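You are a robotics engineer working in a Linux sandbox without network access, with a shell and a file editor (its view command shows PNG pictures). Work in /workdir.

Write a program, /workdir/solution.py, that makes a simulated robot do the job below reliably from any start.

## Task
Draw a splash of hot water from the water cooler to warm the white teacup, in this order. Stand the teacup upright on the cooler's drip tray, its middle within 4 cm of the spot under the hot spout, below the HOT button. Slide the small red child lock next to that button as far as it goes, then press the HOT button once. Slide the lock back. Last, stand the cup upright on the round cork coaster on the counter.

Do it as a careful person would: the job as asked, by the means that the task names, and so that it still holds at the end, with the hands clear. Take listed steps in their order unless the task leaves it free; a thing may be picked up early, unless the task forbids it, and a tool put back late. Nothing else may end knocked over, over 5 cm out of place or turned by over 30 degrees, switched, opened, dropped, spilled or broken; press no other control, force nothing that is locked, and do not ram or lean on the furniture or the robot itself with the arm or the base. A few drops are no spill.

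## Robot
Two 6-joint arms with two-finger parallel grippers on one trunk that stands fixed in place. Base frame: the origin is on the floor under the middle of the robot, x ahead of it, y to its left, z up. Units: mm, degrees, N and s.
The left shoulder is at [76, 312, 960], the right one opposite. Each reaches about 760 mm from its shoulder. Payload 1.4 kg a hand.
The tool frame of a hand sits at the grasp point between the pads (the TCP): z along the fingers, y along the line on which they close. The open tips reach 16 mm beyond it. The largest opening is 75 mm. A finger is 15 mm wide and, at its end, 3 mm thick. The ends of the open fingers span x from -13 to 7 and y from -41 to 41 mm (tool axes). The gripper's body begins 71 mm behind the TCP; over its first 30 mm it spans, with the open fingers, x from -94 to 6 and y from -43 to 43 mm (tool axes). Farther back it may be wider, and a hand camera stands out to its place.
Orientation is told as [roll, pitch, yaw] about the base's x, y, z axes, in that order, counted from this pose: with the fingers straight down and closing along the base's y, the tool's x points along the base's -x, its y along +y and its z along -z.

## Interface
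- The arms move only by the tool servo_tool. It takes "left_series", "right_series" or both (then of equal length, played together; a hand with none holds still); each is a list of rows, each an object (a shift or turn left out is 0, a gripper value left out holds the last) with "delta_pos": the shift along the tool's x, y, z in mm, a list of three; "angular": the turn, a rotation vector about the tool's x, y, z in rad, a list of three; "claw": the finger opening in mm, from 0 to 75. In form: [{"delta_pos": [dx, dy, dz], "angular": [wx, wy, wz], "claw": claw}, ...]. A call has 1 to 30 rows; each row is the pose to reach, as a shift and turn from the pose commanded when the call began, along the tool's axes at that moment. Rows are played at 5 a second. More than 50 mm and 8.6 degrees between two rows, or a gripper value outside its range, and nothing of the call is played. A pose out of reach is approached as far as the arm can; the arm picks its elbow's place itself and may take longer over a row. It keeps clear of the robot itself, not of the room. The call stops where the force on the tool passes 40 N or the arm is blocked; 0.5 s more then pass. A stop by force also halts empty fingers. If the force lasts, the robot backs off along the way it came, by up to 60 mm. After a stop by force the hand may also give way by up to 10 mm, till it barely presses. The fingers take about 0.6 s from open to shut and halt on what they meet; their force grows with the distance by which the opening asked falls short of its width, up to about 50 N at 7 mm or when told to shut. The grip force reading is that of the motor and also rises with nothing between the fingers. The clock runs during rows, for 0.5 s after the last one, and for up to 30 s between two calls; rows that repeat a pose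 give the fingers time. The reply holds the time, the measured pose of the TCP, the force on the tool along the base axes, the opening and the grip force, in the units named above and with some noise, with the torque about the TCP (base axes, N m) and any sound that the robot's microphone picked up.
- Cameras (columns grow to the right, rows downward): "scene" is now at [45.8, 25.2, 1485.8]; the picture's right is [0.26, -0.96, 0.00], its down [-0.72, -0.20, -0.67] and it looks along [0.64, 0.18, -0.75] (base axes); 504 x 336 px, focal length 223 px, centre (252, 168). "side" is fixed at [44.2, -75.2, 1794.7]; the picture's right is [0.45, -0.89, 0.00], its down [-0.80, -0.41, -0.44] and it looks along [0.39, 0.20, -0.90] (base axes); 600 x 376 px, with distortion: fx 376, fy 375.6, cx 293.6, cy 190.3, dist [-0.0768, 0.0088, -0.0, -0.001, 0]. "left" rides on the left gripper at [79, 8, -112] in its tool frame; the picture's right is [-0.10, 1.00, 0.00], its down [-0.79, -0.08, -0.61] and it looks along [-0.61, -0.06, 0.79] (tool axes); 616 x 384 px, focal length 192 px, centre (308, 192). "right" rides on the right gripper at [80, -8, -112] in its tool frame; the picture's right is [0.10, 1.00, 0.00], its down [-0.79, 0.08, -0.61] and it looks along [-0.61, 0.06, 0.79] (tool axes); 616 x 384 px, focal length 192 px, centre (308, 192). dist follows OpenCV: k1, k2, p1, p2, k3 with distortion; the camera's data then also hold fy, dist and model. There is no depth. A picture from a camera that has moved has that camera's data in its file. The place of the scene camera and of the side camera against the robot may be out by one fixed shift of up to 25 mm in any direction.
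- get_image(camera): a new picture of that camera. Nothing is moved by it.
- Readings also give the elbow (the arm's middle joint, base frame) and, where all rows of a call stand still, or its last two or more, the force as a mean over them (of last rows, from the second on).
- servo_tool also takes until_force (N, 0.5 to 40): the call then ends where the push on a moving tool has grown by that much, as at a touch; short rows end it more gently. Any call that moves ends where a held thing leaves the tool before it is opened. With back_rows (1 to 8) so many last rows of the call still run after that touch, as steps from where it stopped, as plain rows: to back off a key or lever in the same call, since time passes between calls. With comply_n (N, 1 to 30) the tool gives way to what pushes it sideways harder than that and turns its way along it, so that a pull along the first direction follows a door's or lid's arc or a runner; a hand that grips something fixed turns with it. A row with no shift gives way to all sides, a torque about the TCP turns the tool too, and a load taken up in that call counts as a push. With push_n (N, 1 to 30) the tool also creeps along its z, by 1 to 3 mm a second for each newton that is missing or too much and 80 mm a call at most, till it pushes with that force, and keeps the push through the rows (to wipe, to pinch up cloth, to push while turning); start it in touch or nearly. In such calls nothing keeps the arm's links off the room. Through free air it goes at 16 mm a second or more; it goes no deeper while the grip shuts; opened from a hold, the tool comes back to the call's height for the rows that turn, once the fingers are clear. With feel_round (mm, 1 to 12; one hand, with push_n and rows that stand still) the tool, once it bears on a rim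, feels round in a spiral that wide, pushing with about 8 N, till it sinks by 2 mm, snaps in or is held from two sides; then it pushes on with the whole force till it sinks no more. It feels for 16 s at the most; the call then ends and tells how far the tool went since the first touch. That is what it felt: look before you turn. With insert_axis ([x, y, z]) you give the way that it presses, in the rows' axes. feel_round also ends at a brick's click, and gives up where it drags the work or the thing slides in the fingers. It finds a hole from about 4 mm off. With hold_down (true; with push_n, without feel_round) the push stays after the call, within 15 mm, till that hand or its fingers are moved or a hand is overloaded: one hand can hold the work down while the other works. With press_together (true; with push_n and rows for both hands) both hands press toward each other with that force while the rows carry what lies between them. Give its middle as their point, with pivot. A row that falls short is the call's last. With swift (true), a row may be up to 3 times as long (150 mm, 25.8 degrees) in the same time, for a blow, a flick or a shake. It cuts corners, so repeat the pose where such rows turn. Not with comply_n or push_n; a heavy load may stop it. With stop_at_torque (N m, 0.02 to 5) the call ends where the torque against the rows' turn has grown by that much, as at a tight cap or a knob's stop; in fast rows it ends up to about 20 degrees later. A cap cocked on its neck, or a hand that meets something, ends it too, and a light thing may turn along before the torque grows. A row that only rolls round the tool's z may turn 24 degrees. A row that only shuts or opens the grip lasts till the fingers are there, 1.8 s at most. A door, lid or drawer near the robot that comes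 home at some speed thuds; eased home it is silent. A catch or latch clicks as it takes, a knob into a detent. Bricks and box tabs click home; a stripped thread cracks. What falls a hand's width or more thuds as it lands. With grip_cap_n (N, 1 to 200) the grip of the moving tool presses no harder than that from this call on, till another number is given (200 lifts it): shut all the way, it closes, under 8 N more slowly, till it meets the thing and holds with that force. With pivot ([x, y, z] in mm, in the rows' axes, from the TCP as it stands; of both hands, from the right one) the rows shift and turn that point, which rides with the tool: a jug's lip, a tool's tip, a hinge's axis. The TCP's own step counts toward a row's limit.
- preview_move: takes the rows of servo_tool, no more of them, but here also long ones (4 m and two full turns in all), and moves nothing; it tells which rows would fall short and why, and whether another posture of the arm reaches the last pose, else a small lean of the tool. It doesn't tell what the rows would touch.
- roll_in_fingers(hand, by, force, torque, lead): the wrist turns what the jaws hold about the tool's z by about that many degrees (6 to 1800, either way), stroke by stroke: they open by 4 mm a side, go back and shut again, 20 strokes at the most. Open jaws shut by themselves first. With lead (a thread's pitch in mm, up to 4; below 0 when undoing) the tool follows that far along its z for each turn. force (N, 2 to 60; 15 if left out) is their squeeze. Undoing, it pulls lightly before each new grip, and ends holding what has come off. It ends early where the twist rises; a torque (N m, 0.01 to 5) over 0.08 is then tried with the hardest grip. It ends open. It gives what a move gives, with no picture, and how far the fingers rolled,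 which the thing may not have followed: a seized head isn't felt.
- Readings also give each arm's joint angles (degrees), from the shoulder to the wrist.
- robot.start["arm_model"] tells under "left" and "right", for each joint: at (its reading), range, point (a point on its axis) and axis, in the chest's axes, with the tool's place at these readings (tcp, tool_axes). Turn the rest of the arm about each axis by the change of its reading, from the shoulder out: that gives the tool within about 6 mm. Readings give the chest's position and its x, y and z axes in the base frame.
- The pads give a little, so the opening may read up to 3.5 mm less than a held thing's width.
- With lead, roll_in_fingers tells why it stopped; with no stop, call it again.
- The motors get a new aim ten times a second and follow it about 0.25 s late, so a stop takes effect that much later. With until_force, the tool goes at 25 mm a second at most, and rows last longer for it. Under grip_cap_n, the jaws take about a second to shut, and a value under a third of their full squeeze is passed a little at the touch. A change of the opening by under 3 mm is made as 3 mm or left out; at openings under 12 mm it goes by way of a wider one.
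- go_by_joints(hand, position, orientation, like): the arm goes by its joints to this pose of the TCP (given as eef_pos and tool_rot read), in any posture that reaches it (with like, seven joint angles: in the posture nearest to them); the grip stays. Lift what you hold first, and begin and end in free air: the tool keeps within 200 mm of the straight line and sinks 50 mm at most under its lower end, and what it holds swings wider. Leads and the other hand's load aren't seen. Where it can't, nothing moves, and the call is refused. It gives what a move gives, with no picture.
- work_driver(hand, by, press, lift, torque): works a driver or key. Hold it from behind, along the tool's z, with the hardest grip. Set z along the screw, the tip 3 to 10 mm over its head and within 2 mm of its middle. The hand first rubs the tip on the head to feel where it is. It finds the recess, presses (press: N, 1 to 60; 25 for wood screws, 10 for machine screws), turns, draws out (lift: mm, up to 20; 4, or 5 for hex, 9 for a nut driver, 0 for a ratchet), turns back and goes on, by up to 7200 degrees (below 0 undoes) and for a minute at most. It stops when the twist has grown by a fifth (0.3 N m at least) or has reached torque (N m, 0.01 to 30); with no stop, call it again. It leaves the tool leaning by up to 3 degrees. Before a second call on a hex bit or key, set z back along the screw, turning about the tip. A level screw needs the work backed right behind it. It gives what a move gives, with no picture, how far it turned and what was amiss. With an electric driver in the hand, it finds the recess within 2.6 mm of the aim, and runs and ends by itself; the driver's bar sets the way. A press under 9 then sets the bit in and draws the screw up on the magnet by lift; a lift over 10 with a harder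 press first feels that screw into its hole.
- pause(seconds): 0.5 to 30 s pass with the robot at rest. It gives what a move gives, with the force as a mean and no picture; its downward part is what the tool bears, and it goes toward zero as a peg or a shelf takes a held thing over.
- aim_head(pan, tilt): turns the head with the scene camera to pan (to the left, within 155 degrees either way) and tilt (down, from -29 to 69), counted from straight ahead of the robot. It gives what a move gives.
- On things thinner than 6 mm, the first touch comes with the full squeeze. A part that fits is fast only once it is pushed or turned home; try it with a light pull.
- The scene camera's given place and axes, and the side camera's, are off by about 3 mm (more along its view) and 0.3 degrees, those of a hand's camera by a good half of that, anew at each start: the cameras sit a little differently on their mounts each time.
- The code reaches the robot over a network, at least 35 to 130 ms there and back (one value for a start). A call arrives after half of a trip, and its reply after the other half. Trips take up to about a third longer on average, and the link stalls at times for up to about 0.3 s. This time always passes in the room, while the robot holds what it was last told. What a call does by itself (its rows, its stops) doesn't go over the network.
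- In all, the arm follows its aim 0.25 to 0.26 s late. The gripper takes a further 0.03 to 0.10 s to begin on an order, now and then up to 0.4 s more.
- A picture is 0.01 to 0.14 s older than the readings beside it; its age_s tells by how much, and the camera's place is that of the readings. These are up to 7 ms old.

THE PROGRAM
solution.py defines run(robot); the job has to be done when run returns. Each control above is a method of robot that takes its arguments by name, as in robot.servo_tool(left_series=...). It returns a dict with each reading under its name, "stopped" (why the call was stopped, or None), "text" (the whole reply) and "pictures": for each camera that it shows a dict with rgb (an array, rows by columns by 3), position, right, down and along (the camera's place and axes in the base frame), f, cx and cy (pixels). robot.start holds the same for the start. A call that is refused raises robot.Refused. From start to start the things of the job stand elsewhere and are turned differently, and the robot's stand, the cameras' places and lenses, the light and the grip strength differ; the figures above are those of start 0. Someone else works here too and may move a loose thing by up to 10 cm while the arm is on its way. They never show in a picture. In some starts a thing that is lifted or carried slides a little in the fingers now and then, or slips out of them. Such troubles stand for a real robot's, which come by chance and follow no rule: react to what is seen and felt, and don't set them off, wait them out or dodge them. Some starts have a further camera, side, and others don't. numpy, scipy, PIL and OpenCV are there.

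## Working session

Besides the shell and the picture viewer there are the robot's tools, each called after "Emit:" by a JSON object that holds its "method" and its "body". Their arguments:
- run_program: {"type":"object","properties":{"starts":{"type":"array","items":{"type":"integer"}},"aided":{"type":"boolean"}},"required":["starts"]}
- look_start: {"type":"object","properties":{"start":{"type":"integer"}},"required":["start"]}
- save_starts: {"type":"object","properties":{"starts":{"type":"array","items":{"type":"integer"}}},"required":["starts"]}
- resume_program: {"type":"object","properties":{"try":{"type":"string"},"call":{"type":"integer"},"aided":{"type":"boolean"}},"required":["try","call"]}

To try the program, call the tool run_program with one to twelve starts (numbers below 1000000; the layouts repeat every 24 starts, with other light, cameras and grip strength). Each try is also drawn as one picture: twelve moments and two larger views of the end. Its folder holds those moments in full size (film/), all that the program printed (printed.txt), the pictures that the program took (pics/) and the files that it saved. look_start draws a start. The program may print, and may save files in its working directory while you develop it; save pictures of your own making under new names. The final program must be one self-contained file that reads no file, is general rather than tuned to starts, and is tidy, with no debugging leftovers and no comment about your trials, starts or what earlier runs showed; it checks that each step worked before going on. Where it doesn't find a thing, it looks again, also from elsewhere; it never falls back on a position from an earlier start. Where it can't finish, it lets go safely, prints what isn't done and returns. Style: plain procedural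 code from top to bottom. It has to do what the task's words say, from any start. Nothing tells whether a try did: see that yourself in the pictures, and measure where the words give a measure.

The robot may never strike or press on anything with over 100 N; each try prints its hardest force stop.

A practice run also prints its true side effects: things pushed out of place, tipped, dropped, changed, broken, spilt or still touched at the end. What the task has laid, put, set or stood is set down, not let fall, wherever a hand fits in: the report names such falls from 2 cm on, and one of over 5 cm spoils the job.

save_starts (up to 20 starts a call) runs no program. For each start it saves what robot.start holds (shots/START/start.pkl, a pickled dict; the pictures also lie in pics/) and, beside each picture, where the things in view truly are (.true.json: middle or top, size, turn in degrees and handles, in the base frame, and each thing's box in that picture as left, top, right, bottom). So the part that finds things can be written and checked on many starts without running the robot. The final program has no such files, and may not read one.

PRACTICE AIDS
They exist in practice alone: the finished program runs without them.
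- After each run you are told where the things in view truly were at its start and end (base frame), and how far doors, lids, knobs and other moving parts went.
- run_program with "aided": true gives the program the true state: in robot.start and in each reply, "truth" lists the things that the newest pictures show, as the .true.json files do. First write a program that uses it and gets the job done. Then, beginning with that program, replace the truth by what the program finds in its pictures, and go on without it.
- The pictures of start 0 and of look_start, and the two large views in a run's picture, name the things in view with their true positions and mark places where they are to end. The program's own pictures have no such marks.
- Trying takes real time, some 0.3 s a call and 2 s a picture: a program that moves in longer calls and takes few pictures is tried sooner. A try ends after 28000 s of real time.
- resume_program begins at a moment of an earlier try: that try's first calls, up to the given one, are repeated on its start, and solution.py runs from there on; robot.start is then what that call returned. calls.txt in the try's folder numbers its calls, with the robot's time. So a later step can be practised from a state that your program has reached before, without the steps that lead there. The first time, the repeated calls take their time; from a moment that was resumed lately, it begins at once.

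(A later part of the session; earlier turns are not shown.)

```bash
cd /workdir && sed -n 1,420p solution.py
```

```text
"""Warm the white teacup with a splash of hot water from the water cooler.

Lengths are in mm, angles in degrees, places in the robot's base frame. A hand
truly lies a little off its readings, so each hand measures what it is about to
touch with its own camera, and contact is felt by the hand ceasing to follow.
"""
from itertools import product
from types import SimpleNamespace

import cv2
import numpy as np
from scipy.ndimage import distance_transform_edt, gaussian_filter1d, map_coordinates
from scipy.optimize import least_squares
from scipy.spatial.transform import Rotation

UP = np.array([0.0, 0.0, 1.0])
FINGERS_DOWN = np.diag([-1.0, 1.0, -1.0])
HEADINGS = np.arange(-180, 180, 3.0)
WORKTOP_HEIGHT = 910.0

# Columns: brightness, yellowness and redness, scaled so that 1 is a clear difference.
CONTRAST = np.array([[1, 1, 1], [1, 1, -1], [1, -2, 0]]) / [0.35, 0.05, 0.04]

# Round things are outlines of (depth below the top, radius).
CUP = [(0, 42.5), (1, 43), (6, 42.6), (12, 42), (19, 41), (26, 39.7), (32, 38),
       (37, 36.2), (42, 33.6), (47, 30.2), (52, 25.8), (62, 20)]
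CUP_HANDLE = [(6, 44), (5, 51), (8, 59), (14, 64), (19, 65), (24, 64), (31, 59), (36, 51), (41, 44), (44, 34)]
COASTER = [(0, 44.5)]
CUP_HEIGHT = 62.0
CUP_TOE = np.array([20.0, 0, -CUP_HEIGHT])
COASTER_HEIGHT = 6.0

# The cooler's parts, from the middle of the HOT button's face: x inward, y left, z up.
HOT = np.array([3.0, 0, 0])
COLD = np.array([3.0, -120, 0])
LOCK = np.array([0.5, 65, 0])
LOCK_TRAVEL = 22.0
UNDER_SPOUT = np.array([72.0, 0, -300])
GRILLE = np.array([[17.0, 53, -300], [132, 53, -300], [132, -173, -300], [17, -173, -300]])

# The robot: ranges of the six working joints, lengths of the links, and places in the tool's frame.
HANDS = ("left", "right")
JOINT_RANGES = np.array([[-148, 173], [-88, 118], [25, 175], [-88, 88], [2, 178], [-118, 118]])
UPPER_ARM, FOREARM, WRIST_LINK = 264.0, 252.3, 74.0
ELBOW_KINK = 13.76
WRIST = (-43.6, 0, -166.5)
HAND_CAMERA = (79, 0, -112)
FINGERTIP = 16.0
HEAD_VIEWS = [(5, 52), (25, 56), (-35, 52), (45, 50), (-65, 50), (0, 38)]

# How the fingers are tilted, and where they are from the middle of the cup's rim: x away from the handle, z up.
HANDLE_TILT = 52.0
PANEL_TILT = 72.0
HANDLE_GRASP = (-56, 0, -24)
BEFORE_HANDLE = (-70, 0, -20)
LOOK_ON_COUNTER = (-78, 0, 55)
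LOOK_ON_TRAY = (-100, 0, 25)

CARRY_HEIGHT = 24.0
MOST_FORCE = 33.0
TRIES = 4
STEP_TRIES = 6


class Mishap(Exception):
    """A step did not work, but may on another try."""


class Unfinished(Exception):
    """A step did not work and cannot be put right."""


# ---------------------------------------------------------------- geometry

def unit(v):
    return v / np.linalg.norm(v, axis=-1, keepdims=True)


def wrap(degrees):
    return (degrees + 180) % 360 - 180


def heading(degrees):
    angle = np.radians(degrees)
    return np.stack([np.cos(angle), np.sin(angle), 0 * angle], -1)


def bearing(v):
    return np.degrees(np.arctan2(v[1], v[0]))


def gap(a, b):
    """Distance between two places as seen from above."""
    return np.linalg.norm((a - b)[..., :2], axis=-1)


def turn(rotation_vector):
    return Rotation.from_rotvec(rotation_vector, degrees=True).as_matrix()


def yawed(yaw):
    return turn(yaw * UP)


def aim(yaw, tilt, roll=0.0):
    """Tool axes with the fingers tilted from straight down toward a heading."""
    return Rotation.from_euler("ZXY", [yaw, roll, -tilt], degrees=True).as_matrix() @ FINGERS_DOWN


def grid(centre, reach, step, heights=(0,)):
    span = np.arange(-reach, reach + 1, step)
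    return centre + np.stack(np.meshgrid(span, span, heights), -1).reshape(-1, 3)


# ---------------------------------------------------------------- pictures

def camera_axes(pic):
    return np.column_stack([pic["right"], pic["down"], pic["along"]])


def project(pic, points):
    local = (points - pic["position"]) @ camera_axes(pic)
    return local[..., :2] / np.maximum(local[..., 2:], 1.0) * pic["f"] + [pic["cx"], pic["cy"]]


def sight_line(pic, pixel):
    return unit(camera_axes(pic) @ np.r_[(pixel - [pic["cx"], pic["cy"]]) / pic["f"], 1.0])


def sample(image, pixels):
    """The image's channels at these pixels, NaN outside it."""
    at = [pixels[..., 1], pixels[..., 0]]
    return np.stack([map_coordinates(image[..., k], at, order=1, cval=np.nan)
                     for k in range(image.shape[2])], -1)


def colour_cues(rgb):
    """Brightness, yellowness and redness, scaled so that 1 is a clear difference."""
    total = rgb.sum(-1, keepdims=True) + 30
    return np.concatenate([np.log(total) * CONTRAST[0, 0], rgb @ CONTRAST[:, 1:] / total], -1)


def unlikeness(own, other):
    """How much a colour differs from a thing's own, where 1 is a clear difference."""
    return np.linalg.norm((other - own) @ CONTRAST, axis=-1) / (own.sum(-1) + 30)


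def likely_places(pic, shape, tops, colour_fits):
    """The places where the colour is even within a round thing's outline and steps across it, best first."""
    depth, radius = np.array(shape).T
    sights = tops - depth.max() / 3 * UP - pic["position"]
    distance = np.linalg.norm(sights, axis=1)[:, None, None]
    across = unit(np.cross(sights, UP))
    ways = heading(np.arange(7.5, 360, 15)) @ np.stack([across, unit(np.cross(sights, across)), sights], 1)
    normals = ways - 40 * sights[:, None] / distance ** 2
    flat = normals * [1, 1, 0]
    ring = (radius * np.linalg.norm(flat, axis=2)[..., None] - depth * normals[..., 2:]).argmax(2)
    edge = tops[:, None] + radius[ring, None] * unit(flat) - depth[ring, None] * UP
    margin = np.maximum(4.5, 1.6 * distance / pic["f"])
    inner, outer = (sample(pic["soft"], project(pic, edge + k * margin * ways)) for k in (-1, 1))
    grain = np.concatenate([sample(pic["grain"], project(pic, edge - k * margin * ways)) for k in (2.5, 4.5)], 1)

    def share(values, full, unseen):
        return np.nan_to_num(np.minimum(values / full, 1), nan=unseen).mean(1)

    score = (share(unlikeness(inner, outer), 1.1, 0.5) - share(unlikeness(inner, np.roll(inner, 1, 1)), 1.5, 0.8) / 2
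             - share(grain[..., 0], 0.3, 0.8) / 4)
    score[~colour_fits(*np.median(np.nan_to_num(colour_cues(inner) - colour_cues(outer)), axis=1).T)] = 0
    found = []
    while len(found) < 8 and score.max() > 0.25:
        best = score.argmax()
        found.append(tops[best])
        score[np.linalg.norm(tops - tops[best], axis=1) < 20] = 0
    return found


def posed(pose, points):
    """Points of a thing whose pose is its top's middle and its lean about x and y."""
    return points @ turn([pose[3], pose[4], 0]).T + pose[:3]


def solid(shape):
    return np.vstack([radius * heading(np.arange(0, 360, 3.0)) - depth * UP for depth, radius in shape])


def outline(pic, pose, body):
    """Points spread evenly along a body's outline, and their outward normals in the picture."""
    pixels = project(pic, posed(pose, body))
    corners = cv2.convexHull(pixels.astype(np.float32), returnPoints=False)[:, 0]
    corners = np.r_[corners, corners[0]]
    run = np.r_[0, np.cumsum(np.linalg.norm(np.diff(pixels[corners], axis=0), axis=1))]
    stops = np.linspace(0, run[-1], 90, endpoint=False)
    points = np.column_stack([np.interp(stops, run, body[corners, k]) for k in range(3)])
    edge = project(pic, posed(pose, points))
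    normals = unit(np.roll(edge, -1, 0) - np.roll(edge, 1, 0))[:, ::-1] * [1, -1]
    return points, normals * np.sign(np.sum(normals * (edge - edge.mean(0))))


def colour_edges(pic, pixels, normals, reach):
    """Where the colour steps along each normal, and how clearly (0 to 1)."""
    offsets = np.linspace(-2 * reach, 2 * reach, 49)
    strips = sample(pic["soft"], pixels[:, None] + offsets[:, None] * normals[:, None])
    unlike = unlikeness(strips[:, 2:12].mean(1, keepdims=True), strips)
    level = np.clip(np.median(unlike[:, 34:], axis=1, keepdims=True), 0.8, 6)
    total = np.cumsum(np.minimum(unlike / level, 1), axis=1)
    rise = np.nan_to_num(total[:, 16:] - 2 * total[:, 8:-8] + total[:, :-16]) / 8
    shift = offsets[8:-8][rise.argmax(1)] + reach / 24
    return pixels + normals * shift[:, None], np.clip((rise.max(1) - 0.25) / 0.4, 0, 1)


def near_lip(pic, pose, reach, width):
    """The bright line of the cup's near rim: model points, normals, pixels and clearness."""
    points = 41.5 * heading(bearing(pic["position"] - pose[:3]) + np.linspace(-50, 50, 25))
    pixels = project(pic, posed(pose, points))
    normals = unit(np.gradient(pixels, axis=0))[:, ::-1] * [1, -1]
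    offsets = np.linspace(-reach, reach, 25)
    below, on, above = (sample(pic["cues"], pixels[:, None] + (offsets + side)[:, None] * normals[:, None])[..., 0]
                        for side in (-width, 0, width))
    ridge = np.nan_to_num(on - np.maximum(below, above))
    return points, normals, pixels + normals * offsets[ridge.argmax(1)][:, None], np.clip(ridge.max(1) / 0.15, 0, 1)


def colour_step(pic, pixels, others):
    return np.nan_to_num(unlikeness(sample(pic["soft"], pixels), sample(pic["soft"], others)))


def crispness(pic, pixels, normals, width):
    """Near 1 where the colour steps across a line but not along its inner side, near 0 in clutter."""
    inner, along = pixels - 3 * width * normals, width * normals[:, ::-1] * [1, -1]
    across = colour_step(pic, pixels - width * normals, pixels + width * normals)
    lengthwise = colour_step(pic, inner - along, inner + along)
    return (across - lengthwise) / (across + lengthwise + 0.1)


def fit_round(pic, shape, top, height, height_doubt):
    """Fit an upright round thing to its outline; the fit's quality is above 1 where it is plain to see."""
    body = solid(shape)
    middle = np.r_[top[:2], height, 0, 0]
    slack = np.r_[200, 200, height_doubt, [7 * pic["lean_doubt"]] * 2]
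    pose = np.clip(np.r_[top, 0, 0], middle - 0.9 * slack, middle + 0.9 * slack)
    scale = pic["f"] / np.linalg.norm(top - pic["position"])
    for search in (8, 5, 3, 3):
        reach = max(search * scale, 2.5)
        points, normals = outline(pic, pose, body)
        seen, weight = colour_edges(pic, project(pic, posed(pose, points)), normals, reach)
        parts = [(points, normals, seen, weight * np.where(points[:, 2] < -45, 0.5, 1))]
        if shape is CUP:
            parts.append(near_lip(pic, pose, reach, max(2.5 * scale, 1.5)))
        points, normals, seen, weight = map(np.concatenate, zip(*parts))

        def misses(pose):
            return np.sum((project(pic, posed(pose, points)) - seen) * normals, axis=1)

        def costs(pose):
            off = misses(pose) / max(reach / 5, 0.6)
            return np.r_[np.sign(off) * np.sqrt(weight * np.log1p(off ** 2)), pose[3:] / pic["lean_doubt"]]

        pose = least_squares(costs, pose, bounds=(middle - slack, middle + slack)).x
    width = max(1.5 * scale, 1.0)
    share = np.mean((np.abs(misses(pose)) < width) & (weight > 0.3))
    points, normals = outline(pic, pose, body)
    pixels = project(pic, posed(pose, points))
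    inner, outer = (sample(pic["cues"], pixels + k * width * normals) for k in (-3, 3))
    return SimpleNamespace(top=pose[:3], pose=pose, quality=share + crispness(pic, pixels, normals, width).mean(),
                           contrast=np.median(np.nan_to_num(inner - outer), axis=0))


def find_round(pic, shape, tops, height_doubt, colour_fits):
    """The best fit of a round thing with its top near one of these places, or None."""
    fits = [fit_round(pic, shape, top, np.median(tops[:, 2]), height_doubt)
            for top in likely_places(pic, shape, tops, colour_fits)]
    return max((fit for fit in fits if fit.quality > 0.8 and colour_fits(*fit.contrast)),
               key=lambda fit: fit.quality, default=None)


def find_cup(pic, rims, height_doubt):
    return find_round(pic, CUP, rims, height_doubt,
                      lambda bright, yellow, red: (bright > -1.4) & (yellow < 0.5) | (bright > 2))


def find_coaster(pic, tops, height_doubt):
    return find_round(pic, COASTER, tops, height_doubt,
                      lambda bright, yellow, red: (bright > -1.2) & (yellow > 1.0) & (red < 0.7 * yellow))


def stands_on_cork(pic, cup):
    """Whether the ground in front of the cup's foot and to both sides of it is yellower than that farther out."""
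    ways = heading(bearing(pic["position"] - cup.top) + np.linspace(-75, 75, 45))
    near, far = (sample(pic["cues"], project(pic, posed(cup.pose, radius * ways - CUP_HEIGHT * UP)))[:, 1]
                 for radius in (27, 75))
    return np.median(near.reshape(3, -1), axis=1).min() > np.nanmedian(far) + 2.0


def swing_in_grip(pic, here, axes):
    """Degrees by which the cup has swung down about the hold on its handle, for a hand in this pose."""
    quality, swing = 0.55, 0.0
    for angle in range(0, 61, 10):
        frame = aim(0, HANDLE_TILT + angle) @ axes.T
        turned = {key: frame @ pic[key] for key in ("right", "down", "along")}
        fit = fit_round(dict(pic, position=frame @ (pic["position"] - here) + HANDLE_GRASP, **turned),
                        CUP, np.zeros(3), 0, 10)
        if fit.quality > quality:
            seen, usual = (foot - HANDLE_GRASP for foot in (posed(fit.pose, -CUP_HEIGHT * UP), -CUP_HEIGHT * UP))
            quality, swing = fit.quality, angle + bearing(usual[::2]) - bearing(seen[::2])
    return swing


def handle_evidence(pic, cup):
    """For each of HEADINGS, how much speaks for the handle pointing that way; 0 where it would be hidden."""
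    depth, radius = np.array(CUP_HANDLE).T
    loop = np.vstack([np.column_stack([radius, side + 0 * radius, -depth]) for side in (-5, 5)])
    body = cv2.convexHull(project(pic, posed(cup.pose, solid(CUP) * [1.04, 1.04, 1])).astype(np.float32))
    lip = np.nanmedian(sample(pic["cues"], project(pic, posed(cup.pose, 41.5 * heading(HEADINGS)))), axis=0)
    width = max(1.5 * pic["f"] / np.linalg.norm(cup.top - pic["position"]), 1.0)
    toward = heading(bearing(pic["position"] - cup.top))
    evidence = []
    for angle in HEADINGS:
        points, normals = outline(pic, cup.pose, loop @ yawed(angle).T)
        pixels = project(pic, posed(cup.pose, points))
        beside = np.array([cv2.pointPolygonTest(body, pixel, False) < 0 for pixel in pixels.tolist()])
        visible = (beside | (points @ toward > 40)) & (gap(points, UP) > 48)
        crisp = np.mean([crispness(pic, pixels + k * width * normals, normals, width) for k in (-1, 0, 1)], axis=0)
        unlike = np.linalg.norm(sample(pic["cues"], pixels - 2 * width * normals) - lip, axis=1)
        evidence.append(np.nansum((crisp - np.minimum(unlike / 7, 0.3))[visible]))
    return gaussian_filter1d(evidence, 0.8, mode="wrap")


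def likeliest_heading(evidence):
    """The heading with the most evidence, and whether it is well ahead of all others."""
    best = HEADINGS[evidence.argmax()]
    return best, evidence.max() - evidence[np.abs(wrap(HEADINGS - best)) > 25].max() > 4


def blobs(mask, least):
    """Middle and area of each patch in a mask, lettering filled in."""
    contours = cv2.findContours(mask.astype(np.uint8), cv2.RETR_EXTERNAL, cv2.CHAIN_APPROX_SIMPLE)[0]
    moments = [cv2.moments(cv2.convexHull(contour)) for contour in contours]
    found = [(np.array([m["m10"], m["m01"]]) / m["m00"], m["m00"]) for m in moments if m["m00"] >= least]
    return sorted(found, key=lambda blob: -blob[1])[:40]


def cooler_points(pose, points):
    """Points of the cooler, whose pose is its place, its lean about x and y and its heading."""
    return posed(pose, points @ yawed(pose[5]).T)


def fit_cooler(pic, pixels, start, corners=None):
    """Fit the cooler's pose and the lock's slide to the lock, HOT, COLD and, if given, the grille's corners."""
    def misses(x):
        parts = np.array([LOCK + x[6] * UP, HOT, COLD])
        off = (project(pic, cooler_points(x, parts)) - pixels).ravel()
        if corners is not None:
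            off = np.r_[off, 0.6 * (project(pic, cooler_points(x, GRILLE)) - corners).ravel()]
        return off

    def doubts(x):
        past_stops = x[6] - np.clip(x[6], -1, LOCK_TRAVEL + 1)
        return np.r_[x[3:5] / pic["lean_doubt"] / 4, (x[5] - start[5]) / 30, past_stops]

    x = least_squares(lambda x: np.r_[misses(x), doubts(x)], start).x
    return SimpleNamespace(pose=x, pixels=pixels, slide=x[6], miss=np.abs(np.r_[misses(x), doubts(x)]).max())


def find_buttons(pic):
    """The cooler by its small red lock, red HOT and blue COLD button in a row, or None."""
    r, g, b = cv2.split(pic["rgb"].astype(np.float32))
    reds = blobs((r > 1.8 * g) & (r > 1.6 * b) & (r > 70) & (b > 0.7 * g), 8)
    blues = blobs((b > 1.7 * r) & (b > 1.2 * g) & (b > 90), 15)
    fits = []
    for lock, hot, cold in product(reds, reds, blues):
        span = cold[0] - hot[0]
        along, aside = np.array([span, span[::-1] * [1, -1]]) @ (lock[0] - hot[0]) / (span @ span + 1)
        if not (-0.9 < along < -0.25 and abs(aside) < 0.3 and 0.02 < hot[1] / (span @ span) < 0.25
                and 0.15 < lock[1] / hot[1] < 1.0 and 0.35 < cold[1] / hot[1] < 2.8):
            continue
        sight = sight_line(pic, hot[0])
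        distance = 120 / np.linalg.norm(sight - sight_line(pic, cold[0]))
        fit = fit_cooler(pic, np.array([lock[0], hot[0], cold[0]]),
                         np.r_[pic["position"] + distance * sight, 0, 0, bearing(sight), 0])
        if fit.miss < 2.5 and abs(fit.pose[2] - WORKTOP_HEIGHT) < 150:
            fits.append(fit)
    return min(fits, key=lambda fit: fit.miss, default=None)


def find_grille(pic, buttons):
    """The cooler fitted to its buttons and to the bright bars of its drip tray, or None."""
    expected = project(pic, cooler_points(buttons.pose, GRILLE))
    pitch = int(np.linalg.norm(expected[0] - expected[3]) / 13) | 1
    grey = cv2.GaussianBlur(pic["rgb"].min(2), (0, 0), 0.6)
    bars = cv2.morphologyEx(grey, cv2.MORPH_TOPHAT, np.ones((1, pitch), np.uint8))
    region = cv2.fillConvexPoly(np.zeros_like(grey), expected.astype(np.int32), 1)
    region = cv2.dilate(region, np.ones((51, 51), np.uint8)) > 0
    if not region.any():
        return None
    mask = ((bars > 0.35 * np.percentile(bars[region], 97)) & region).astype(np.uint8)
    mask = cv2.morphologyEx(mask, cv2.MORPH_CLOSE, np.ones((1, pitch + 2), np.uint8))
    mask = cv2.morphologyEx(mask, cv2.MORPH_OPEN, np.ones((5, 5), np.uint8))
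    contours = cv2.findContours(mask, cv2.RETR_EXTERNAL, cv2.CHAIN_APPROX_NONE)[0]
    if not contours:
        return None
    hull = cv2.convexHull(max(contours, key=cv2.contourArea)).astype(np.float32)
    if len(hull) < 4:
        return None
    corners = cv2.approxPolyN(hull, 4).reshape(4, 2)
    apart = np.linalg.norm((expected - expected.mean(0))[:, None] - (corners - corners.mean(0)), axis=2)
    fit = fit_cooler(pic, buttons.pixels, buttons.pose, corners[apart.argmin(1)])
    return fit if fit.miss < 3.0 else None


def find_counter(pic):
    """The coaster and the places of the worktop round it, each with its distance from an edge, or None."""
    step = 8
    places = grid(np.array([400.0, 0, WORKTOP_HEIGHT]), 800, step)
    coaster = find_coaster(pic, places[(places[:, 0] > 100) & (gap(places, UP) < 950)] + COASTER_HEIGHT * UP, 0.1)
    if coaster is None or coaster.quality < 1.3:
        return None
    cues = sample(pic["cues"], project(pic, places))
    near = gap(places, coaster.top)
    off = cues - np.nanmedian(cues[(near > 55) & (near < 100)], axis=0)
    alike = (off[:, 0] > -1.3) & (np.abs(off[:, 2]) < 1.5) | (near < 50)
```

```bash
cd /workdir && sed -n 420,1072p solution.py
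```

```text
    alike = (off[:, 0] > -1.3) & (np.abs(off[:, 2]) < 1.5) | (near < 50)
    size = round(len(places) ** 0.5)
    mask = cv2.medianBlur(alike.reshape(size, size).astype(np.uint8), 5)
    mask = cv2.morphologyEx(mask, cv2.MORPH_OPEN, cv2.getStructuringElement(cv2.MORPH_ELLIPSE, (7, 7)))
    labels = cv2.connectedComponents(mask)[1]
    top = labels == labels.flat[near.argmin()]
    top = distance_transform_edt(distance_transform_edt(~top) * step <= 120) * step > 120
    room = distance_transform_edt(top) * step
    return SimpleNamespace(coaster=coaster.top, places=places[top.ravel()], room=room[top])


# ---------------------------------------------------------------- arms

def shoulder(bot, hand):
    return np.array(bot.now["chest position"]) + [60, 300 if hand == "left" else -300, 0]


def nearer_hand(bot, place):
    return min(HANDS, key=lambda hand: gap(shoulder(bot, hand), place))


def outward(bot, hand, place):
    return bearing(place - shoulder(bot, hand))


def leeway(bot, hand, place, axes):
    """Degrees that the tightest joint has left with the tool in this pose; below 0 it is out of reach."""
    if gap(place + axes @ HAND_CAMERA, shoulder(bot, hand)) < 110:
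        return -1.0  # the hand's camera would meet the shoulder
    wrist = place + axes @ WRIST - shoulder(bot, hand)
    ahead = heading(bearing(wrist))
    aside = np.cross(UP, ahead)
    x, _, z = axes.T
    pitch = np.arctan2(z @ ahead, z[2]) % (2 * np.pi)
    link = np.sin(pitch) * ahead + np.cos(pitch) * UP
    forearm_end = wrist - WRIST_LINK * link
    out, up = forearm_end @ ahead - 20, forearm_end[2]
    bend = np.arccos(np.clip((out ** 2 + up ** 2 - UPPER_ARM ** 2 - FOREARM ** 2) / (2 * UPPER_ARM * FOREARM), -1, 1))
    lift = np.arctan2(out, up) - np.arctan2(FOREARM * np.sin(bend), UPPER_ARM + FOREARM * np.cos(bend))
    elbow = bend + np.radians(ELBOW_KINK)
    swivel = np.cross(aside, link)
    mirror = 1 if hand == "right" else -1
    joints = np.degrees([mirror * np.arctan2(ahead[1], ahead[0]), lift, elbow, pitch - lift - elbow,
                         np.pi / 2 - mirror * np.arcsin(z @ aside), np.arctan2(x @ np.cross(z, swivel), x @ swivel)])
    return min((joints - JOINT_RANGES[:, 0]).min(), (JOINT_RANGES[:, 1] - joints).min())


def tool(bot, hand):
    """The measured place and axes of a hand."""
    axes = Rotation.from_euler("xyz", bot.now[hand + "_tool_rot"], degrees=True).as_matrix() @ FINGERS_DOWN
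    return np.array(bot.now[hand + "_eef_pos"], float), axes


def down_at_tray(bot, hand):
    return tool(bot, hand)[0][2] < WORKTOP_HEIGHT - 150


def note_release(bot):
    """Remember that the cup has left the fingers, and whether that was at the drip tray."""
    bot.cup_on_tray = down_at_tray(bot, bot.held.hand)
    bot.held = None


def play(bot, hand, rows, **options):
    """Play rows, and complain if they are stopped or the cup leaves the fingers."""
    reply = bot.robot.servo_tool(**{hand + "_series": rows}, **options)
    bot.now.update(reply)
    bot.clicked |= "click" in str(reply.get("heard"))
    if bot.held and bot.held.hand == hand and reply[hand + "_opening"] < bot.held.least_opening:
        note_release(bot)
        raise Mishap("the cup slipped out of the fingers")
    if reply["stopped"]:
        raise Mishap(f"the {hand} arm was stopped ({reply['stopped']})")


def nudge(bot, hand, shift):
    """Shift the command without turning the tool."""
    local = tool(bot, hand)[1].T @ shift
    count = int(np.linalg.norm(local) // 15) + 1
    play(bot, hand, [{"delta_pos": (local * k / count).tolist()} for k in range(1, count + 1)])


def move(bot, hand, place, axes, step=30.0, within=None):
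    """Go straight to a pose, gently and turning about the cup if one is held; if asked, to within so many mm."""
    holding = bot.held and bot.held.hand == hand
    pivot, step, turn_step = (bot.held.offset, min(step, 20), 5) if holding else (np.zeros(3), step, 6)
    for correction in range(5 if within else 1):
        here, facing = tool(bot, hand)
        spin = Rotation.from_matrix(facing.T @ axes).as_rotvec(degrees=True)
        if correction and np.linalg.norm(place - here) < within and np.linalg.norm(spin) < 2:
            break
        shift = facing.T @ (place + axes @ pivot - here) - pivot
        count = int(min(30, 1 + max(np.linalg.norm(shift) / step, np.linalg.norm(spin) / turn_step)))
        shares = np.arange(1, count + 1) / count * (0.8 if correction else 1)
        play(bot, hand, [{"delta_pos": (pivot + share * shift - turn(share * spin) @ pivot).tolist(),
                          "angular": np.radians(share * spin).tolist()} for share in shares])
    if np.linalg.norm(tool(bot, hand)[0] - place) > (12 if within else 45):
        raise Mishap(f"the {hand} hand did not get to where it was sent")
    if holding:
        bot.held.trail.append((place, axes))


def grip(bot, hand, opening):
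    """Set the fingers and return the opening that they come to."""
    play(bot, hand, [{"claw": opening}] * 4)
    return bot.now[hand + "_opening"]


def force(bot, hand):
    return np.array(bot.now[hand + "_contact_force"], float)


def feel(bot, hand, way, limit, lag_at_touch=8.0, least=0.0, yielding=False):
    """Creep along a way until the hand stops following, then ease off; returns how far it went.

    The hand keeps to its line or, if yielding, gives way to what pushes it sideways.
    """
    start = tool(bot, hand)[0]
    went, sent = [0.0], [np.zeros(3)]
    while went[-1] < limit:
        aside = 0.4 * force(bot, hand) if yielding else 0.7 * (start - tool(bot, hand)[0])
        sent.append(sent[-1] + 3 * way + np.clip(aside - (aside @ way) * way, -3, 3))
        nudge(bot, hand, sent[-1] - sent[-2])
        went.append((tool(bot, hand)[0] - start) @ way)
        lag = sent[-1] @ way - went[-1]
        stalled = len(went) > 3 and went[-1] - went[-3] < 2.2 and lag > lag_at_touch and went[-1] >= least
        if stalled or np.linalg.norm(force(bot, hand)) > MOST_FORCE or lag > 90:
            eased = min(sent, key=lambda command: abs(command @ way - went[-1] - lag_at_touch / 2))
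            nudge(bot, hand, eased - sent[-1])
            break
    return went[-1]


def park(bot, hand, swing=55):
    """Draw a hand up and back to its own side, out of the head's view."""
    here, axes = tool(bot, hand)
    base = shoulder(bot, hand)
    yaw = swing if hand == "left" else -swing
    goal = base + 270 * heading(yaw) + 90 * UP
    if gap(here, goal) > 60:
        now = outward(bot, hand, here)
        move(bot, hand, base + np.clip(gap(here, base), 270, 330) * heading(now) + 90 * UP, aim(now, 35))
        if abs(now - yaw) > 60:
            move(bot, hand, base + 290 * heading((now + yaw) / 2) + 90 * UP, aim((now + yaw) / 2, 35))
    move(bot, hand, goal, aim(yaw, 35), within=10)


def swing_toward(bot, hand, place):
    """Swing a raised hand round its shoulder until it faces a place."""
    base = shoulder(bot, hand)
    now, yaw = outward(bot, hand, tool(bot, hand)[0]), outward(bot, hand, place)
    if abs(yaw - now) > 40:
        for between in np.linspace(now, yaw, int(abs(yaw - now) // 60) + 2)[1:]:
            move(bot, hand, base + 290 * heading(between) + 100 * UP, aim(between, 35))


# ---------------------------------------------------------------- looking

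def picture(bot, camera):
    pic = dict(bot.robot.get_image(camera=camera)["pictures"][camera])
    for key in ("position", "right", "down", "along"):
        pic[key] = np.array(pic[key], float)
    pic["soft"] = cv2.GaussianBlur(pic["rgb"].astype(np.float32), (0, 0), 0.7)
    pic["grain"] = unlikeness(cv2.GaussianBlur(pic["soft"], (0, 0), 2), pic["soft"])[..., None]
    pic["cues"] = colour_cues(pic["soft"])
    pic["lean_doubt"] = 0.05 if camera == "scene" else 2.0
    return pic


def levelled(bot, hand, pose):
    """A thing's place for the hand that sees it, given how upright things seem to lean in its picture."""
    here = tool(bot, hand)[0]
    return here + turn([pose[3], pose[4], 0]).T @ (pose[:3] - here)


def search_room(bot, finder, what, cameras=("scene",)):
    """Look round, with the head turned and the arms swung in several ways, until the finder finds something."""
    views = np.roll(HEAD_VIEWS, -bot.attempt, axis=0).tolist()
    for swing in (55, 10, 85):
        for hand in HANDS:
            park(bot, hand, swing)
        for pan, tilt in views:
            bot.now.update(bot.robot.aim_head(pan=pan, tilt=tilt))
            bot.now.update(bot.robot.pause(seconds=0.5))
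            for camera in cameras if [pan, tilt] == views[0] else ("scene",):
                found = finder(picture(bot, camera))
                if found is not None:
                    return found
    raise Unfinished(f"{what} cannot be seen")


def locate_cup(bot):
    """The place of the rim of the cup on the worktop, as the head sees it."""
    def finder(pic):
        bot.counter = bot.counter or find_counter(pic)
        if bot.counter is None:
            return None
        places = bot.counter.places
        in_reach = np.minimum(*(gap(places, shoulder(bot, hand)) for hand in HANDS)) < 720
        return find_cup(pic, places[in_reach] + CUP_HEIGHT * UP, 0.1)

    return search_room(bot, finder, "the upright cup by the coaster").top


def locate_coaster(bot):
    """Bring the coaster's place up to date, unless the head finds it covered."""
    def finder(pic):
        coaster = find_coaster(pic, bot.counter.places + COASTER_HEIGHT * UP, 0.1)
        return coaster.top if coaster and coaster.quality > 1.3 else bot.counter.coaster

    bot.counter.coaster = search_room(bot, finder, "the coaster")


def places_round(guess):
    return grid(guess, 120, 5, (-24, -12, 0, 12, 24))


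def close_look(bot, hand, finder, guess, viewpoint, what):
    """Measure a round thing with a hand's camera; a faint or unexpected find has to be seen twice."""
    glimpsed, level = False, guess[2]
    for sidestep in (0, 10, -10, 20, -20):
        place, axes = viewpoint(guess)
        if leeway(bot, hand, place, axes) < 0:
            break
        move(bot, hand, place + sidestep * axes[:, 1] + abs(sidestep) / 2 * UP, axes, within=6)
        pic = picture(bot, hand)
        found = finder(pic, places_round(np.r_[guess[:2], level]), 40)
        if found is not None:
            found.pic, found.place = pic, levelled(bot, hand, found.pose)
            off = np.linalg.norm(found.place - guess)
            if off < 22 and found.quality > 1.1 or off < 12 and glimpsed:
                return found
            guess, glimpsed = found.place, True
    raise Mishap(f"the {hand} hand did not see {what}")


def inspect_cup(bot, hand, rim):
    """The cup's rim and the way its handle points, seen from as steeply above as the arm allows."""
    def viewpoint(rim):
        for tilt in range(5, 60, 5):
            axes = aim(outward(bot, hand, rim) + swerve, tilt)
            place = rim - 20 * UP - axes @ [28, 0, 100]
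            if leeway(bot, hand, place, axes) > 6:
                break
        return place, axes

    swing_toward(bot, hand, rim)
    evidence = np.zeros(len(HEADINGS))
    for swerve in (0, 35, -35):
        if swerve and leeway(bot, hand, *viewpoint(rim)) < 6:
            continue
        cup = close_look(bot, hand, find_cup, rim, viewpoint, "the cup")
        evidence += handle_evidence(cup.pic, cup)
        rim, (handle, sure) = cup.place, likeliest_heading(evidence)
        if sure:
            break
    return rim, handle


def measure_cooler(bot):
    """Find the cooler, and measure it with the camera of the hand that will work it."""
    rough = search_room(bot, find_buttons, "the cooler's buttons", ("scene",) + HANDS).pose
    hand = bot.server = nearer_hand(bot, rough[:3])
    bot.hot, bot.facing = rough[:3], rough[5]
    swing_toward(bot, hand, bot.hot)
    grip(bot, hand, 0)
    for offset in ([-130, -55, 90], [-150, -45, 110], [-115, -70, 100], [-165, -55, 85]):
        move(bot, hand, at_cooler(bot, offset), aim(bot.facing, 35), within=6)
        pic = picture(bot, hand)
        buttons = find_buttons(pic)
        fit = buttons and find_grille(pic, buttons)
        if fit:
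            bot.hot, bot.facing = levelled(bot, hand, fit.pose), fit.pose[5]
            return
    raise Mishap("the cooler's buttons and drip tray cannot be made out")


def at_cooler(bot, offset):
    return bot.hot + yawed(bot.facing) @ offset


# ---------------------------------------------------------------- handling the cup

def handle_pose(rim, yaw, offset=HANDLE_GRASP):
    return rim + yawed(yaw) @ offset, aim(yaw, HANDLE_TILT)


def rim_pose(rim, yaw, tilt, side, height=-8):
    return rim + yawed(yaw) @ [2, 40 * side, height], aim(yaw, tilt, -7 * side)


def handle_leeway(bot, hand, rim, yaw):
    """The joints' leeway for looking at the cup and taking its handle along a heading."""
    if abs(wrap(yaw - outward(bot, hand, rim))) > 55:
        return -1.0
    return min(leeway(bot, hand, *handle_pose(rim, yaw, offset))
               for offset in (LOOK_ON_COUNTER, BEFORE_HANDLE, HANDLE_GRASP))


def best_heading(bot, hands, rim):
    """The heading of a hold on the handle that suits these hands best."""
    def merit(hand, yaw):
        room = np.mean([min(handle_leeway(bot, hand, rim, yaw + error), 15) for error in (-8, 0, 0, 8)])
        return room - abs(yaw - outward(bot, hand, rim)) / 5

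    return max(range(-120, 121, 4), key=lambda yaw: min(merit(hand, yaw) for hand in hands))


def sight_before_grasp(bot, hand, rim, handle, viewpoint):
    """The rim's place from close by, after checking that a cup that was moved has not been turned."""
    cup = close_look(bot, hand, find_cup, rim, viewpoint, "the cup")
    seen, sure = likeliest_heading(handle_evidence(cup.pic, cup))
    if not bot.cup_on_tray and (gap(cup.place, rim) > 45 or sure and abs(wrap(seen - handle)) > 25):
        raise Mishap("the cup does not stand as it did")
    return cup.place


def close_on_cup(bot, hand, rim, widths):
    """Shut the fingers and check that they hold a part of the cup that wide."""
    if not widths[0] < grip(bot, hand, 0) < widths[1]:
        raise Mishap("the fingers missed the cup")
    here, axes = tool(bot, hand)
    bot.held = SimpleNamespace(hand=hand, offset=axes.T @ (rim - here), least_opening=widths[0] / 2,
                               trail=[(here, axes)])


def take_handle(bot, hand, rim, yaw, look_from):
    """Take the cup by its handle, approaching along a heading, and lift it a little; returns where its rim was."""
    grip(bot, hand, 75)
    rim = sight_before_grasp(bot, hand, rim, yaw + 180, lambda rim: handle_pose(rim, yaw, look_from))
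    place, axes = handle_pose(rim, yaw)
    if leeway(bot, hand, place, axes) < 0:
        raise Mishap("the cup's handle is out of reach")
    grip(bot, hand, 55)
    move(bot, hand, *handle_pose(rim, yaw, BEFORE_HANDLE), step=15, within=4)
    move(bot, hand, place, axes, step=8, within=2.5)
    close_on_cup(bot, hand, rim, (7, 24))
    move(bot, hand, place + CARRY_HEIGHT * UP - 10 * heading(yaw), axes, step=8, within=5)
    return rim


def set_down(bot, hand, place, axes, allowance=0.0):
    """Carry the cup to just above this pose of the hand, lower it until it stands, and let go.

    A cup that has swung touches early, and is rolled upright on its foot.
    """
    move(bot, hand, place + allowance + CARRY_HEIGHT * UP, axes, within=3)
    way = -unit(allowance + CARRY_HEIGHT * UP)
    nudge(bot, hand, 7 * way)
    room = (place - tool(bot, hand)[0]) @ way
    if feel(bot, hand, way, room + 30, least=room - (3 if np.any(allowance) else 20)) >= room + 30:
        raise Mishap("the cup met nothing to stand on")
    note_release(bot)
    grip(bot, hand, bot.now[hand + "_opening"] + 40)


def swing_allowance(bot, hand, yaw):
    """The shift of the hand that makes up for the cup having swung down in the fingers.

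    At the drip tray it is only upward, as the wrist is close to the buttons there.
    """
    swing = swing_in_grip(picture(bot, hand), *tool(bot, hand))
    toe = CUP_TOE - HANDLE_GRASP
    forward, _, up = toe - turn([0, swing if swing > 8 else 0, 0]) @ toe
    return up * UP + (0 if down_at_tray(bot, hand) else forward) * heading(yaw)


def leave_cup(bot, hand, rim, yaw):
    """Bring the cup by its handle to a place, watching how it hangs, set it down and draw the fingers off it."""
    place, axes = handle_pose(rim, yaw)
    away = (tool(bot, hand)[0] - place) * [1, 1, 0]
    for short in (away * 85 / max(gap(away, UP), 85), 0):
        move(bot, hand, place + short + CARRY_HEIGHT * UP + swing_allowance(bot, hand, yaw), axes)
    set_down(bot, hand, place, axes, swing_allowance(bot, hand, yaw))
    move(bot, hand, *handle_pose(rim, yaw, (-88, 0, 0)), step=12)
    grip(bot, hand, 75)


def transfer_spot(bot):
    """The rim's place for a cup on free worktop, as near to the hand that works the cooler as is safe."""
    counter = bot.counter
    free = counter.places[(counter.room >= 80) & (gap(counter.places, counter.coaster) > 105)]
    free = free[gap(free, shoulder(bot, bot.server)) > 400]
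    if not len(free):
        raise Unfinished("there is no free place on the counter")
    return free[gap(free, shoulder(bot, bot.server)).argmin()] + CUP_HEIGHT * UP


def plan_turn(bot, hand, rim, handle, spot, wanted):
    """Tilt, side of the rim and the two headings that bring the handle nearest to the wanted way."""
    def headings(place, tilt, side):
        return [(off, outward(bot, hand, place) + off) for off in range(-90, 91, 6)
                if all(leeway(bot, hand, *rim_pose(place, outward(bot, hand, place) + off, tilt, side, height)) > 6
                       for height in (-8, 55))]

    plans = []
    for tilt, side in product((26, 36, 46), (1, -1)):
        for (off, take), (off_after, put) in product(headings(rim, tilt, side), headings(spot, tilt, side)):
            if abs(wrap(handle - take - 90 * side)) > 75 and abs(put - take) < 170:
                cost = 4 * abs(wrap(handle + put - take - wanted)) + tilt + (off ** 2 + off_after ** 2) / 80
                plans.append((cost, tilt, side, take, put))
    if not plans:
        raise Mishap("the cup is out of reach")
    return min(plans)[1:]


def turn_cup(bot, hand, rim, handle, spot, wanted):
    """Carry the cup by its rim to the spot, turning its handle toward the wanted way."""
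    tilt, side, take, put = plan_turn(bot, hand, rim, handle, spot, wanted)
    grip(bot, hand, 42)
    rim = sight_before_grasp(bot, hand, rim, handle, lambda rim: rim_pose(rim, take, tilt, side, 55))
    place, axes = rim_pose(rim, take, tilt, side)
    move(bot, hand, place + 30 * UP, axes, step=15, within=4)
    move(bot, hand, place, axes, step=10, within=3)
    close_on_cup(bot, hand, rim, (2, 12))
    move(bot, hand, place + CARRY_HEIGHT * UP, axes, step=8, within=5)
    spot = np.r_[spot[:2], rim[2]]
    set_down(bot, hand, *rim_pose(spot, put, tilt, side))
    move(bot, hand, *rim_pose(spot, put, tilt, side, 60), step=15)
    return spot


def fetch_from_counter(bot, taker):
    """End with the cup's handle in the taker's fingers, just above the counter."""
    rim = locate_cup(bot)
    hand = nearer_hand(bot, rim)
    rim, handle = inspect_cup(bot, hand, rim)
    for turns in range(TRIES):
        if handle_leeway(bot, taker, rim, handle + 180) > 4:
            break
        if turns == TRIES - 1:
            raise Mishap("the cup's handle could not be turned toward the hand")
        spot = transfer_spot(bot)
        rim = turn_cup(bot, hand, rim, handle, spot, best_heading(bot, [taker], spot) + 180)
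        rim, handle = inspect_cup(bot, hand, rim)
    if hand != taker:
        park(bot, hand)
        swing_toward(bot, taker, rim)
    bot.rim_level[taker] = take_handle(bot, taker, rim, handle + 180, LOOK_ON_COUNTER)[2]


def pass_cooler(bot, down):
    """Lead the hand along the cooler's front, down to the drip tray or up from it."""
    route = [[-165, 10, 100], [-135, 0, -125], [-100, 0, -225]]
    for offset in route if down else route[::-1]:
        move(bot, bot.server, at_cooler(bot, offset), aim(bot.facing, HANDLE_TILT))


def wanted_on_tray(bot):
    """The rim's place: under the spout, but a little to the front so that the wrist keeps off the buttons."""
    return at_cooler(bot, UNDER_SPOUT + [-13, 0, CUP_HEIGHT])


def fetch_from_tray(bot):
    swing_toward(bot, bot.server, bot.hot)
    pass_cooler(bot, down=True)
    take_handle(bot, bot.server, wanted_on_tray(bot), bot.facing, LOOK_ON_TRAY)


def cup_to_tray(bot):
    hand, rim = bot.server, wanted_on_tray(bot)
    if bot.cup_on_tray:
        fetch_from_tray(bot)
    else:
        fetch_from_counter(bot, hand)
        pass_cooler(bot, down=True)
    leave_cup(bot, hand, rim, bot.facing)
    cup = close_look(bot, hand, find_cup, rim, lambda rim: handle_pose(rim, bot.facing, LOOK_ON_TRAY), "the cup")
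    if gap(cup.place, rim) > 15:
        raise Mishap("the cup does not stand under the hot spout")
    pass_cooler(bot, down=False)


def put_aside(bot, hand, taker):
    """Stand the held cup on free worktop where the taker can get at its handle."""
    spot = np.r_[transfer_spot(bot)[:2], bot.rim_level[hand] + 2]
    yaw = best_heading(bot, [hand, taker], spot)
    leave_cup(bot, hand, spot, yaw)
    move(bot, hand, *handle_pose(spot, yaw, LOOK_ON_COUNTER), step=20)
    park(bot, hand)


def measure_coaster(bot, hand, yaw):
    """Measure the coaster with the empty hand, unless the cup has come to cover it since that was last done."""
    def viewpoint(top):
        return handle_pose(top + CUP_HEIGHT * UP, yaw, LOOK_ON_COUNTER)

    top = bot.counter.coaster
    if bot.coaster is None or bot.cup_on_tray or gap(locate_cup(bot), top) > 95:
        swing_toward(bot, hand, top)
        bot.coaster = close_look(bot, hand, find_coaster, top, viewpoint, "the coaster").place


def cup_to_coaster(bot):
    locate_coaster(bot)
    hand, rim = bot.server, bot.counter.coaster + CUP_HEIGHT * UP
    if handle_leeway(bot, hand, rim, best_heading(bot, [hand], rim)) < 12:
        hand = nearer_hand(bot, rim)
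    if bot.cup_on_tray and hand != bot.server:
        fetch_from_tray(bot)
        pass_cooler(bot, down=False)
        put_aside(bot, bot.server, hand)
    yaw = best_heading(bot, [hand], rim)
    measure_coaster(bot, hand, yaw)
    if bot.cup_on_tray:
        fetch_from_tray(bot)
        pass_cooler(bot, down=False)
    else:
        fetch_from_counter(bot, hand)
    rim = bot.coaster + CUP_HEIGHT * UP
    leave_cup(bot, hand, rim, yaw)
    cup = close_look(bot, hand, find_cup, rim, lambda rim: handle_pose(rim, yaw, LOOK_ON_COUNTER), "the cup")
    if not stands_on_cork(cup.pic, cup):
        take_handle(bot, hand, cup.place, yaw, LOOK_ON_COUNTER)
        put_aside(bot, hand, hand)
        raise Mishap("the coaster was not under the cup")
    if gap(cup.place, bot.coaster) > 16:
        raise Mishap("the cup does not stand in the middle of the coaster")
    park(bot, hand)


# ---------------------------------------------------------------- working the cooler

def look_at_panel(bot):
    """The places of HOT and of the lock for the hand, and how far the lock is slid up."""
    hand = bot.server
    swing_toward(bot, hand, bot.hot)
    grip(bot, hand, 38)
    for offset in ([-55, 63, 48], [-75, 45, 62], [-70, 70, 65], [-90, 20, 60]):
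        move(bot, hand, at_cooler(bot, offset), aim(bot.facing, PANEL_TILT), within=6)
        fit = find_buttons(picture(bot, hand))
        if fit and np.linalg.norm(fit.pose[:3] - bot.hot) < 45:
            hot, lock = cooler_points(fit.pose, np.array([[0, 0, 0], LOCK + fit.slide * UP]))
            return hot, lock, fit.slide
    raise Mishap("the cooler's buttons cannot be made out")


def slide_lock(bot, goal):
    """Pinch the lock and slide it to its upper or lower stop, until it is seen to be there."""
    hand, axes, inward = bot.server, aim(bot.facing, PANEL_TILT), heading(bot.facing)
    way = UP if goal else -UP
    for attempt in range(TRIES + 1):
        _, lock, slide = look_at_panel(bot)
        if abs(slide - goal) < 3:
            return
        if attempt == TRIES:
            raise Unfinished("the child lock does not slide")
        place = lock - FINGERTIP * axes[:, 2]
        move(bot, hand, place - 18 * inward, axes, step=15, within=2.5)
        move(bot, hand, place - 4 * inward, axes, step=5, within=2.5)
        feel(bot, hand, inward, 16, lag_at_touch=5)
        nudge(bot, hand, -7 * inward)
        if 14 < grip(bot, hand, 0) < 25:
            feel(bot, hand, way, 32, lag_at_touch=18 + 12 * attempt, least=abs(slide - goal) - 3, yielding=True)
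        grip(bot, hand, 38)
        nudge(bot, hand, -35 * inward)


def open_lock(bot):
    slide_lock(bot, LOCK_TRAVEL)


def shut_lock(bot):
    slide_lock(bot, 0)


def press_hot(bot):
    """Press HOT with the shut fingertips until it clicks, and come off it at once; never after it has clicked."""
    hand, axes, inward = bot.server, aim(bot.facing, PANEL_TILT), heading(bot.facing)
    if bot.attempt and bot.clicked:
        return
    bot.clicked = False
    hot = look_at_panel(bot)[0]
    grip(bot, hand, 0)
    place = hot - FINGERTIP * axes[:, 2]
    move(bot, hand, place - 25 * inward, axes, step=15, within=3)
    move(bot, hand, place - 10 * inward, axes, step=5, within=2.5)
    sent = 0
    while not bot.clicked and sent < 60 and np.linalg.norm(force(bot, hand)) < MOST_FORCE:
        nudge(bot, hand, 3 * inward)
        sent += 3
    nudge(bot, hand, 3 * inward)
    nudge(bot, hand, -(sent + 25) * inward)
    if not bot.clicked:
        raise Mishap("the HOT button did not click")


# ---------------------------------------------------------------- the job

def withdraw(bot):
    """Take a held cup back the way it came, and bring both hands clear of everything."""
    if bot.held:
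        hand, trail = bot.held.hand, bot.held.trail
        for pose in trail[:0:-1]:
            move(bot, hand, *pose)
        set_down(bot, hand, *trail[0])
    for hand in HANDS:
        here, axes = tool(bot, hand)
        depth, beside, height = yawed(-bot.facing) @ (here - bot.hot)
        at_cooler_front = hand == bot.server and beside < 200 and height < 70
        if not (at_cooler_front and height > -100 and bot.now[hand + "_opening"] < 3):
            grip(bot, hand, min(bot.now[hand + "_opening"] + 25, 75))
        if at_cooler_front:
            move(bot, hand, at_cooler(bot, [min(depth, -110), beside, height + 5]), axes, step=15)
            for level in (max(height, -125), 100):
                move(bot, hand, at_cooler(bot, [-150, 0, level]), aim(bot.facing, HANDLE_TILT))
        elif here[2] < WORKTOP_HEIGHT + 115:
            move(bot, hand, np.r_[here[:2], WORKTOP_HEIGHT + 125], axes, step=15)
        park(bot, hand)


def get_clear(bot):
    """Withdraw, trying again if that is hindered too."""
    for _ in range(TRIES):
        try:
            return withdraw(bot)
        except (Mishap, bot.robot.Refused) as trouble:
            print(f"Trouble while withdrawing: {trouble}.")


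def succeeds(bot, step):
    """Do a step, getting clear and beginning it again after a mishap."""
    for attempt in range(STEP_TRIES):
        bot.attempt = attempt
        try:
            step(bot)
            return True
        except (Mishap, Unfinished, ValueError, bot.robot.Refused) as trouble:
            print(f"Trouble: {trouble}.")
            get_clear(bot)
            if isinstance(trouble, Unfinished) or bot.held:
                break
    return False


def run(robot):
    bot = SimpleNamespace(robot=robot, now=dict(robot.start), attempt=0, server=None, hot=np.zeros(3), facing=0.0,
                          counter=None, coaster=None, rim_level={}, held=None, cup_on_tray=False, clicked=False)
    to_do = {measure_cooler: "find the water cooler",
             cup_to_tray: "stand the cup under the hot spout",
             open_lock: "slide the child lock open",
             press_hot: "press HOT",
             shut_lock: "slide the child lock back",
             cup_to_coaster: "stand the cup on the coaster"}
    for step in list(to_do):
        if not succeeds(bot, step):
            if step in (open_lock, press_hot) and succeeds(bot, shut_lock):
                del to_do[shut_lock]
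                get_clear(bot)
            print("Not done:", "; ".join(to_do.values()))
            return
        del to_do[step]
    print("Done: the cup stands on the coaster with its splash of hot water.")
```

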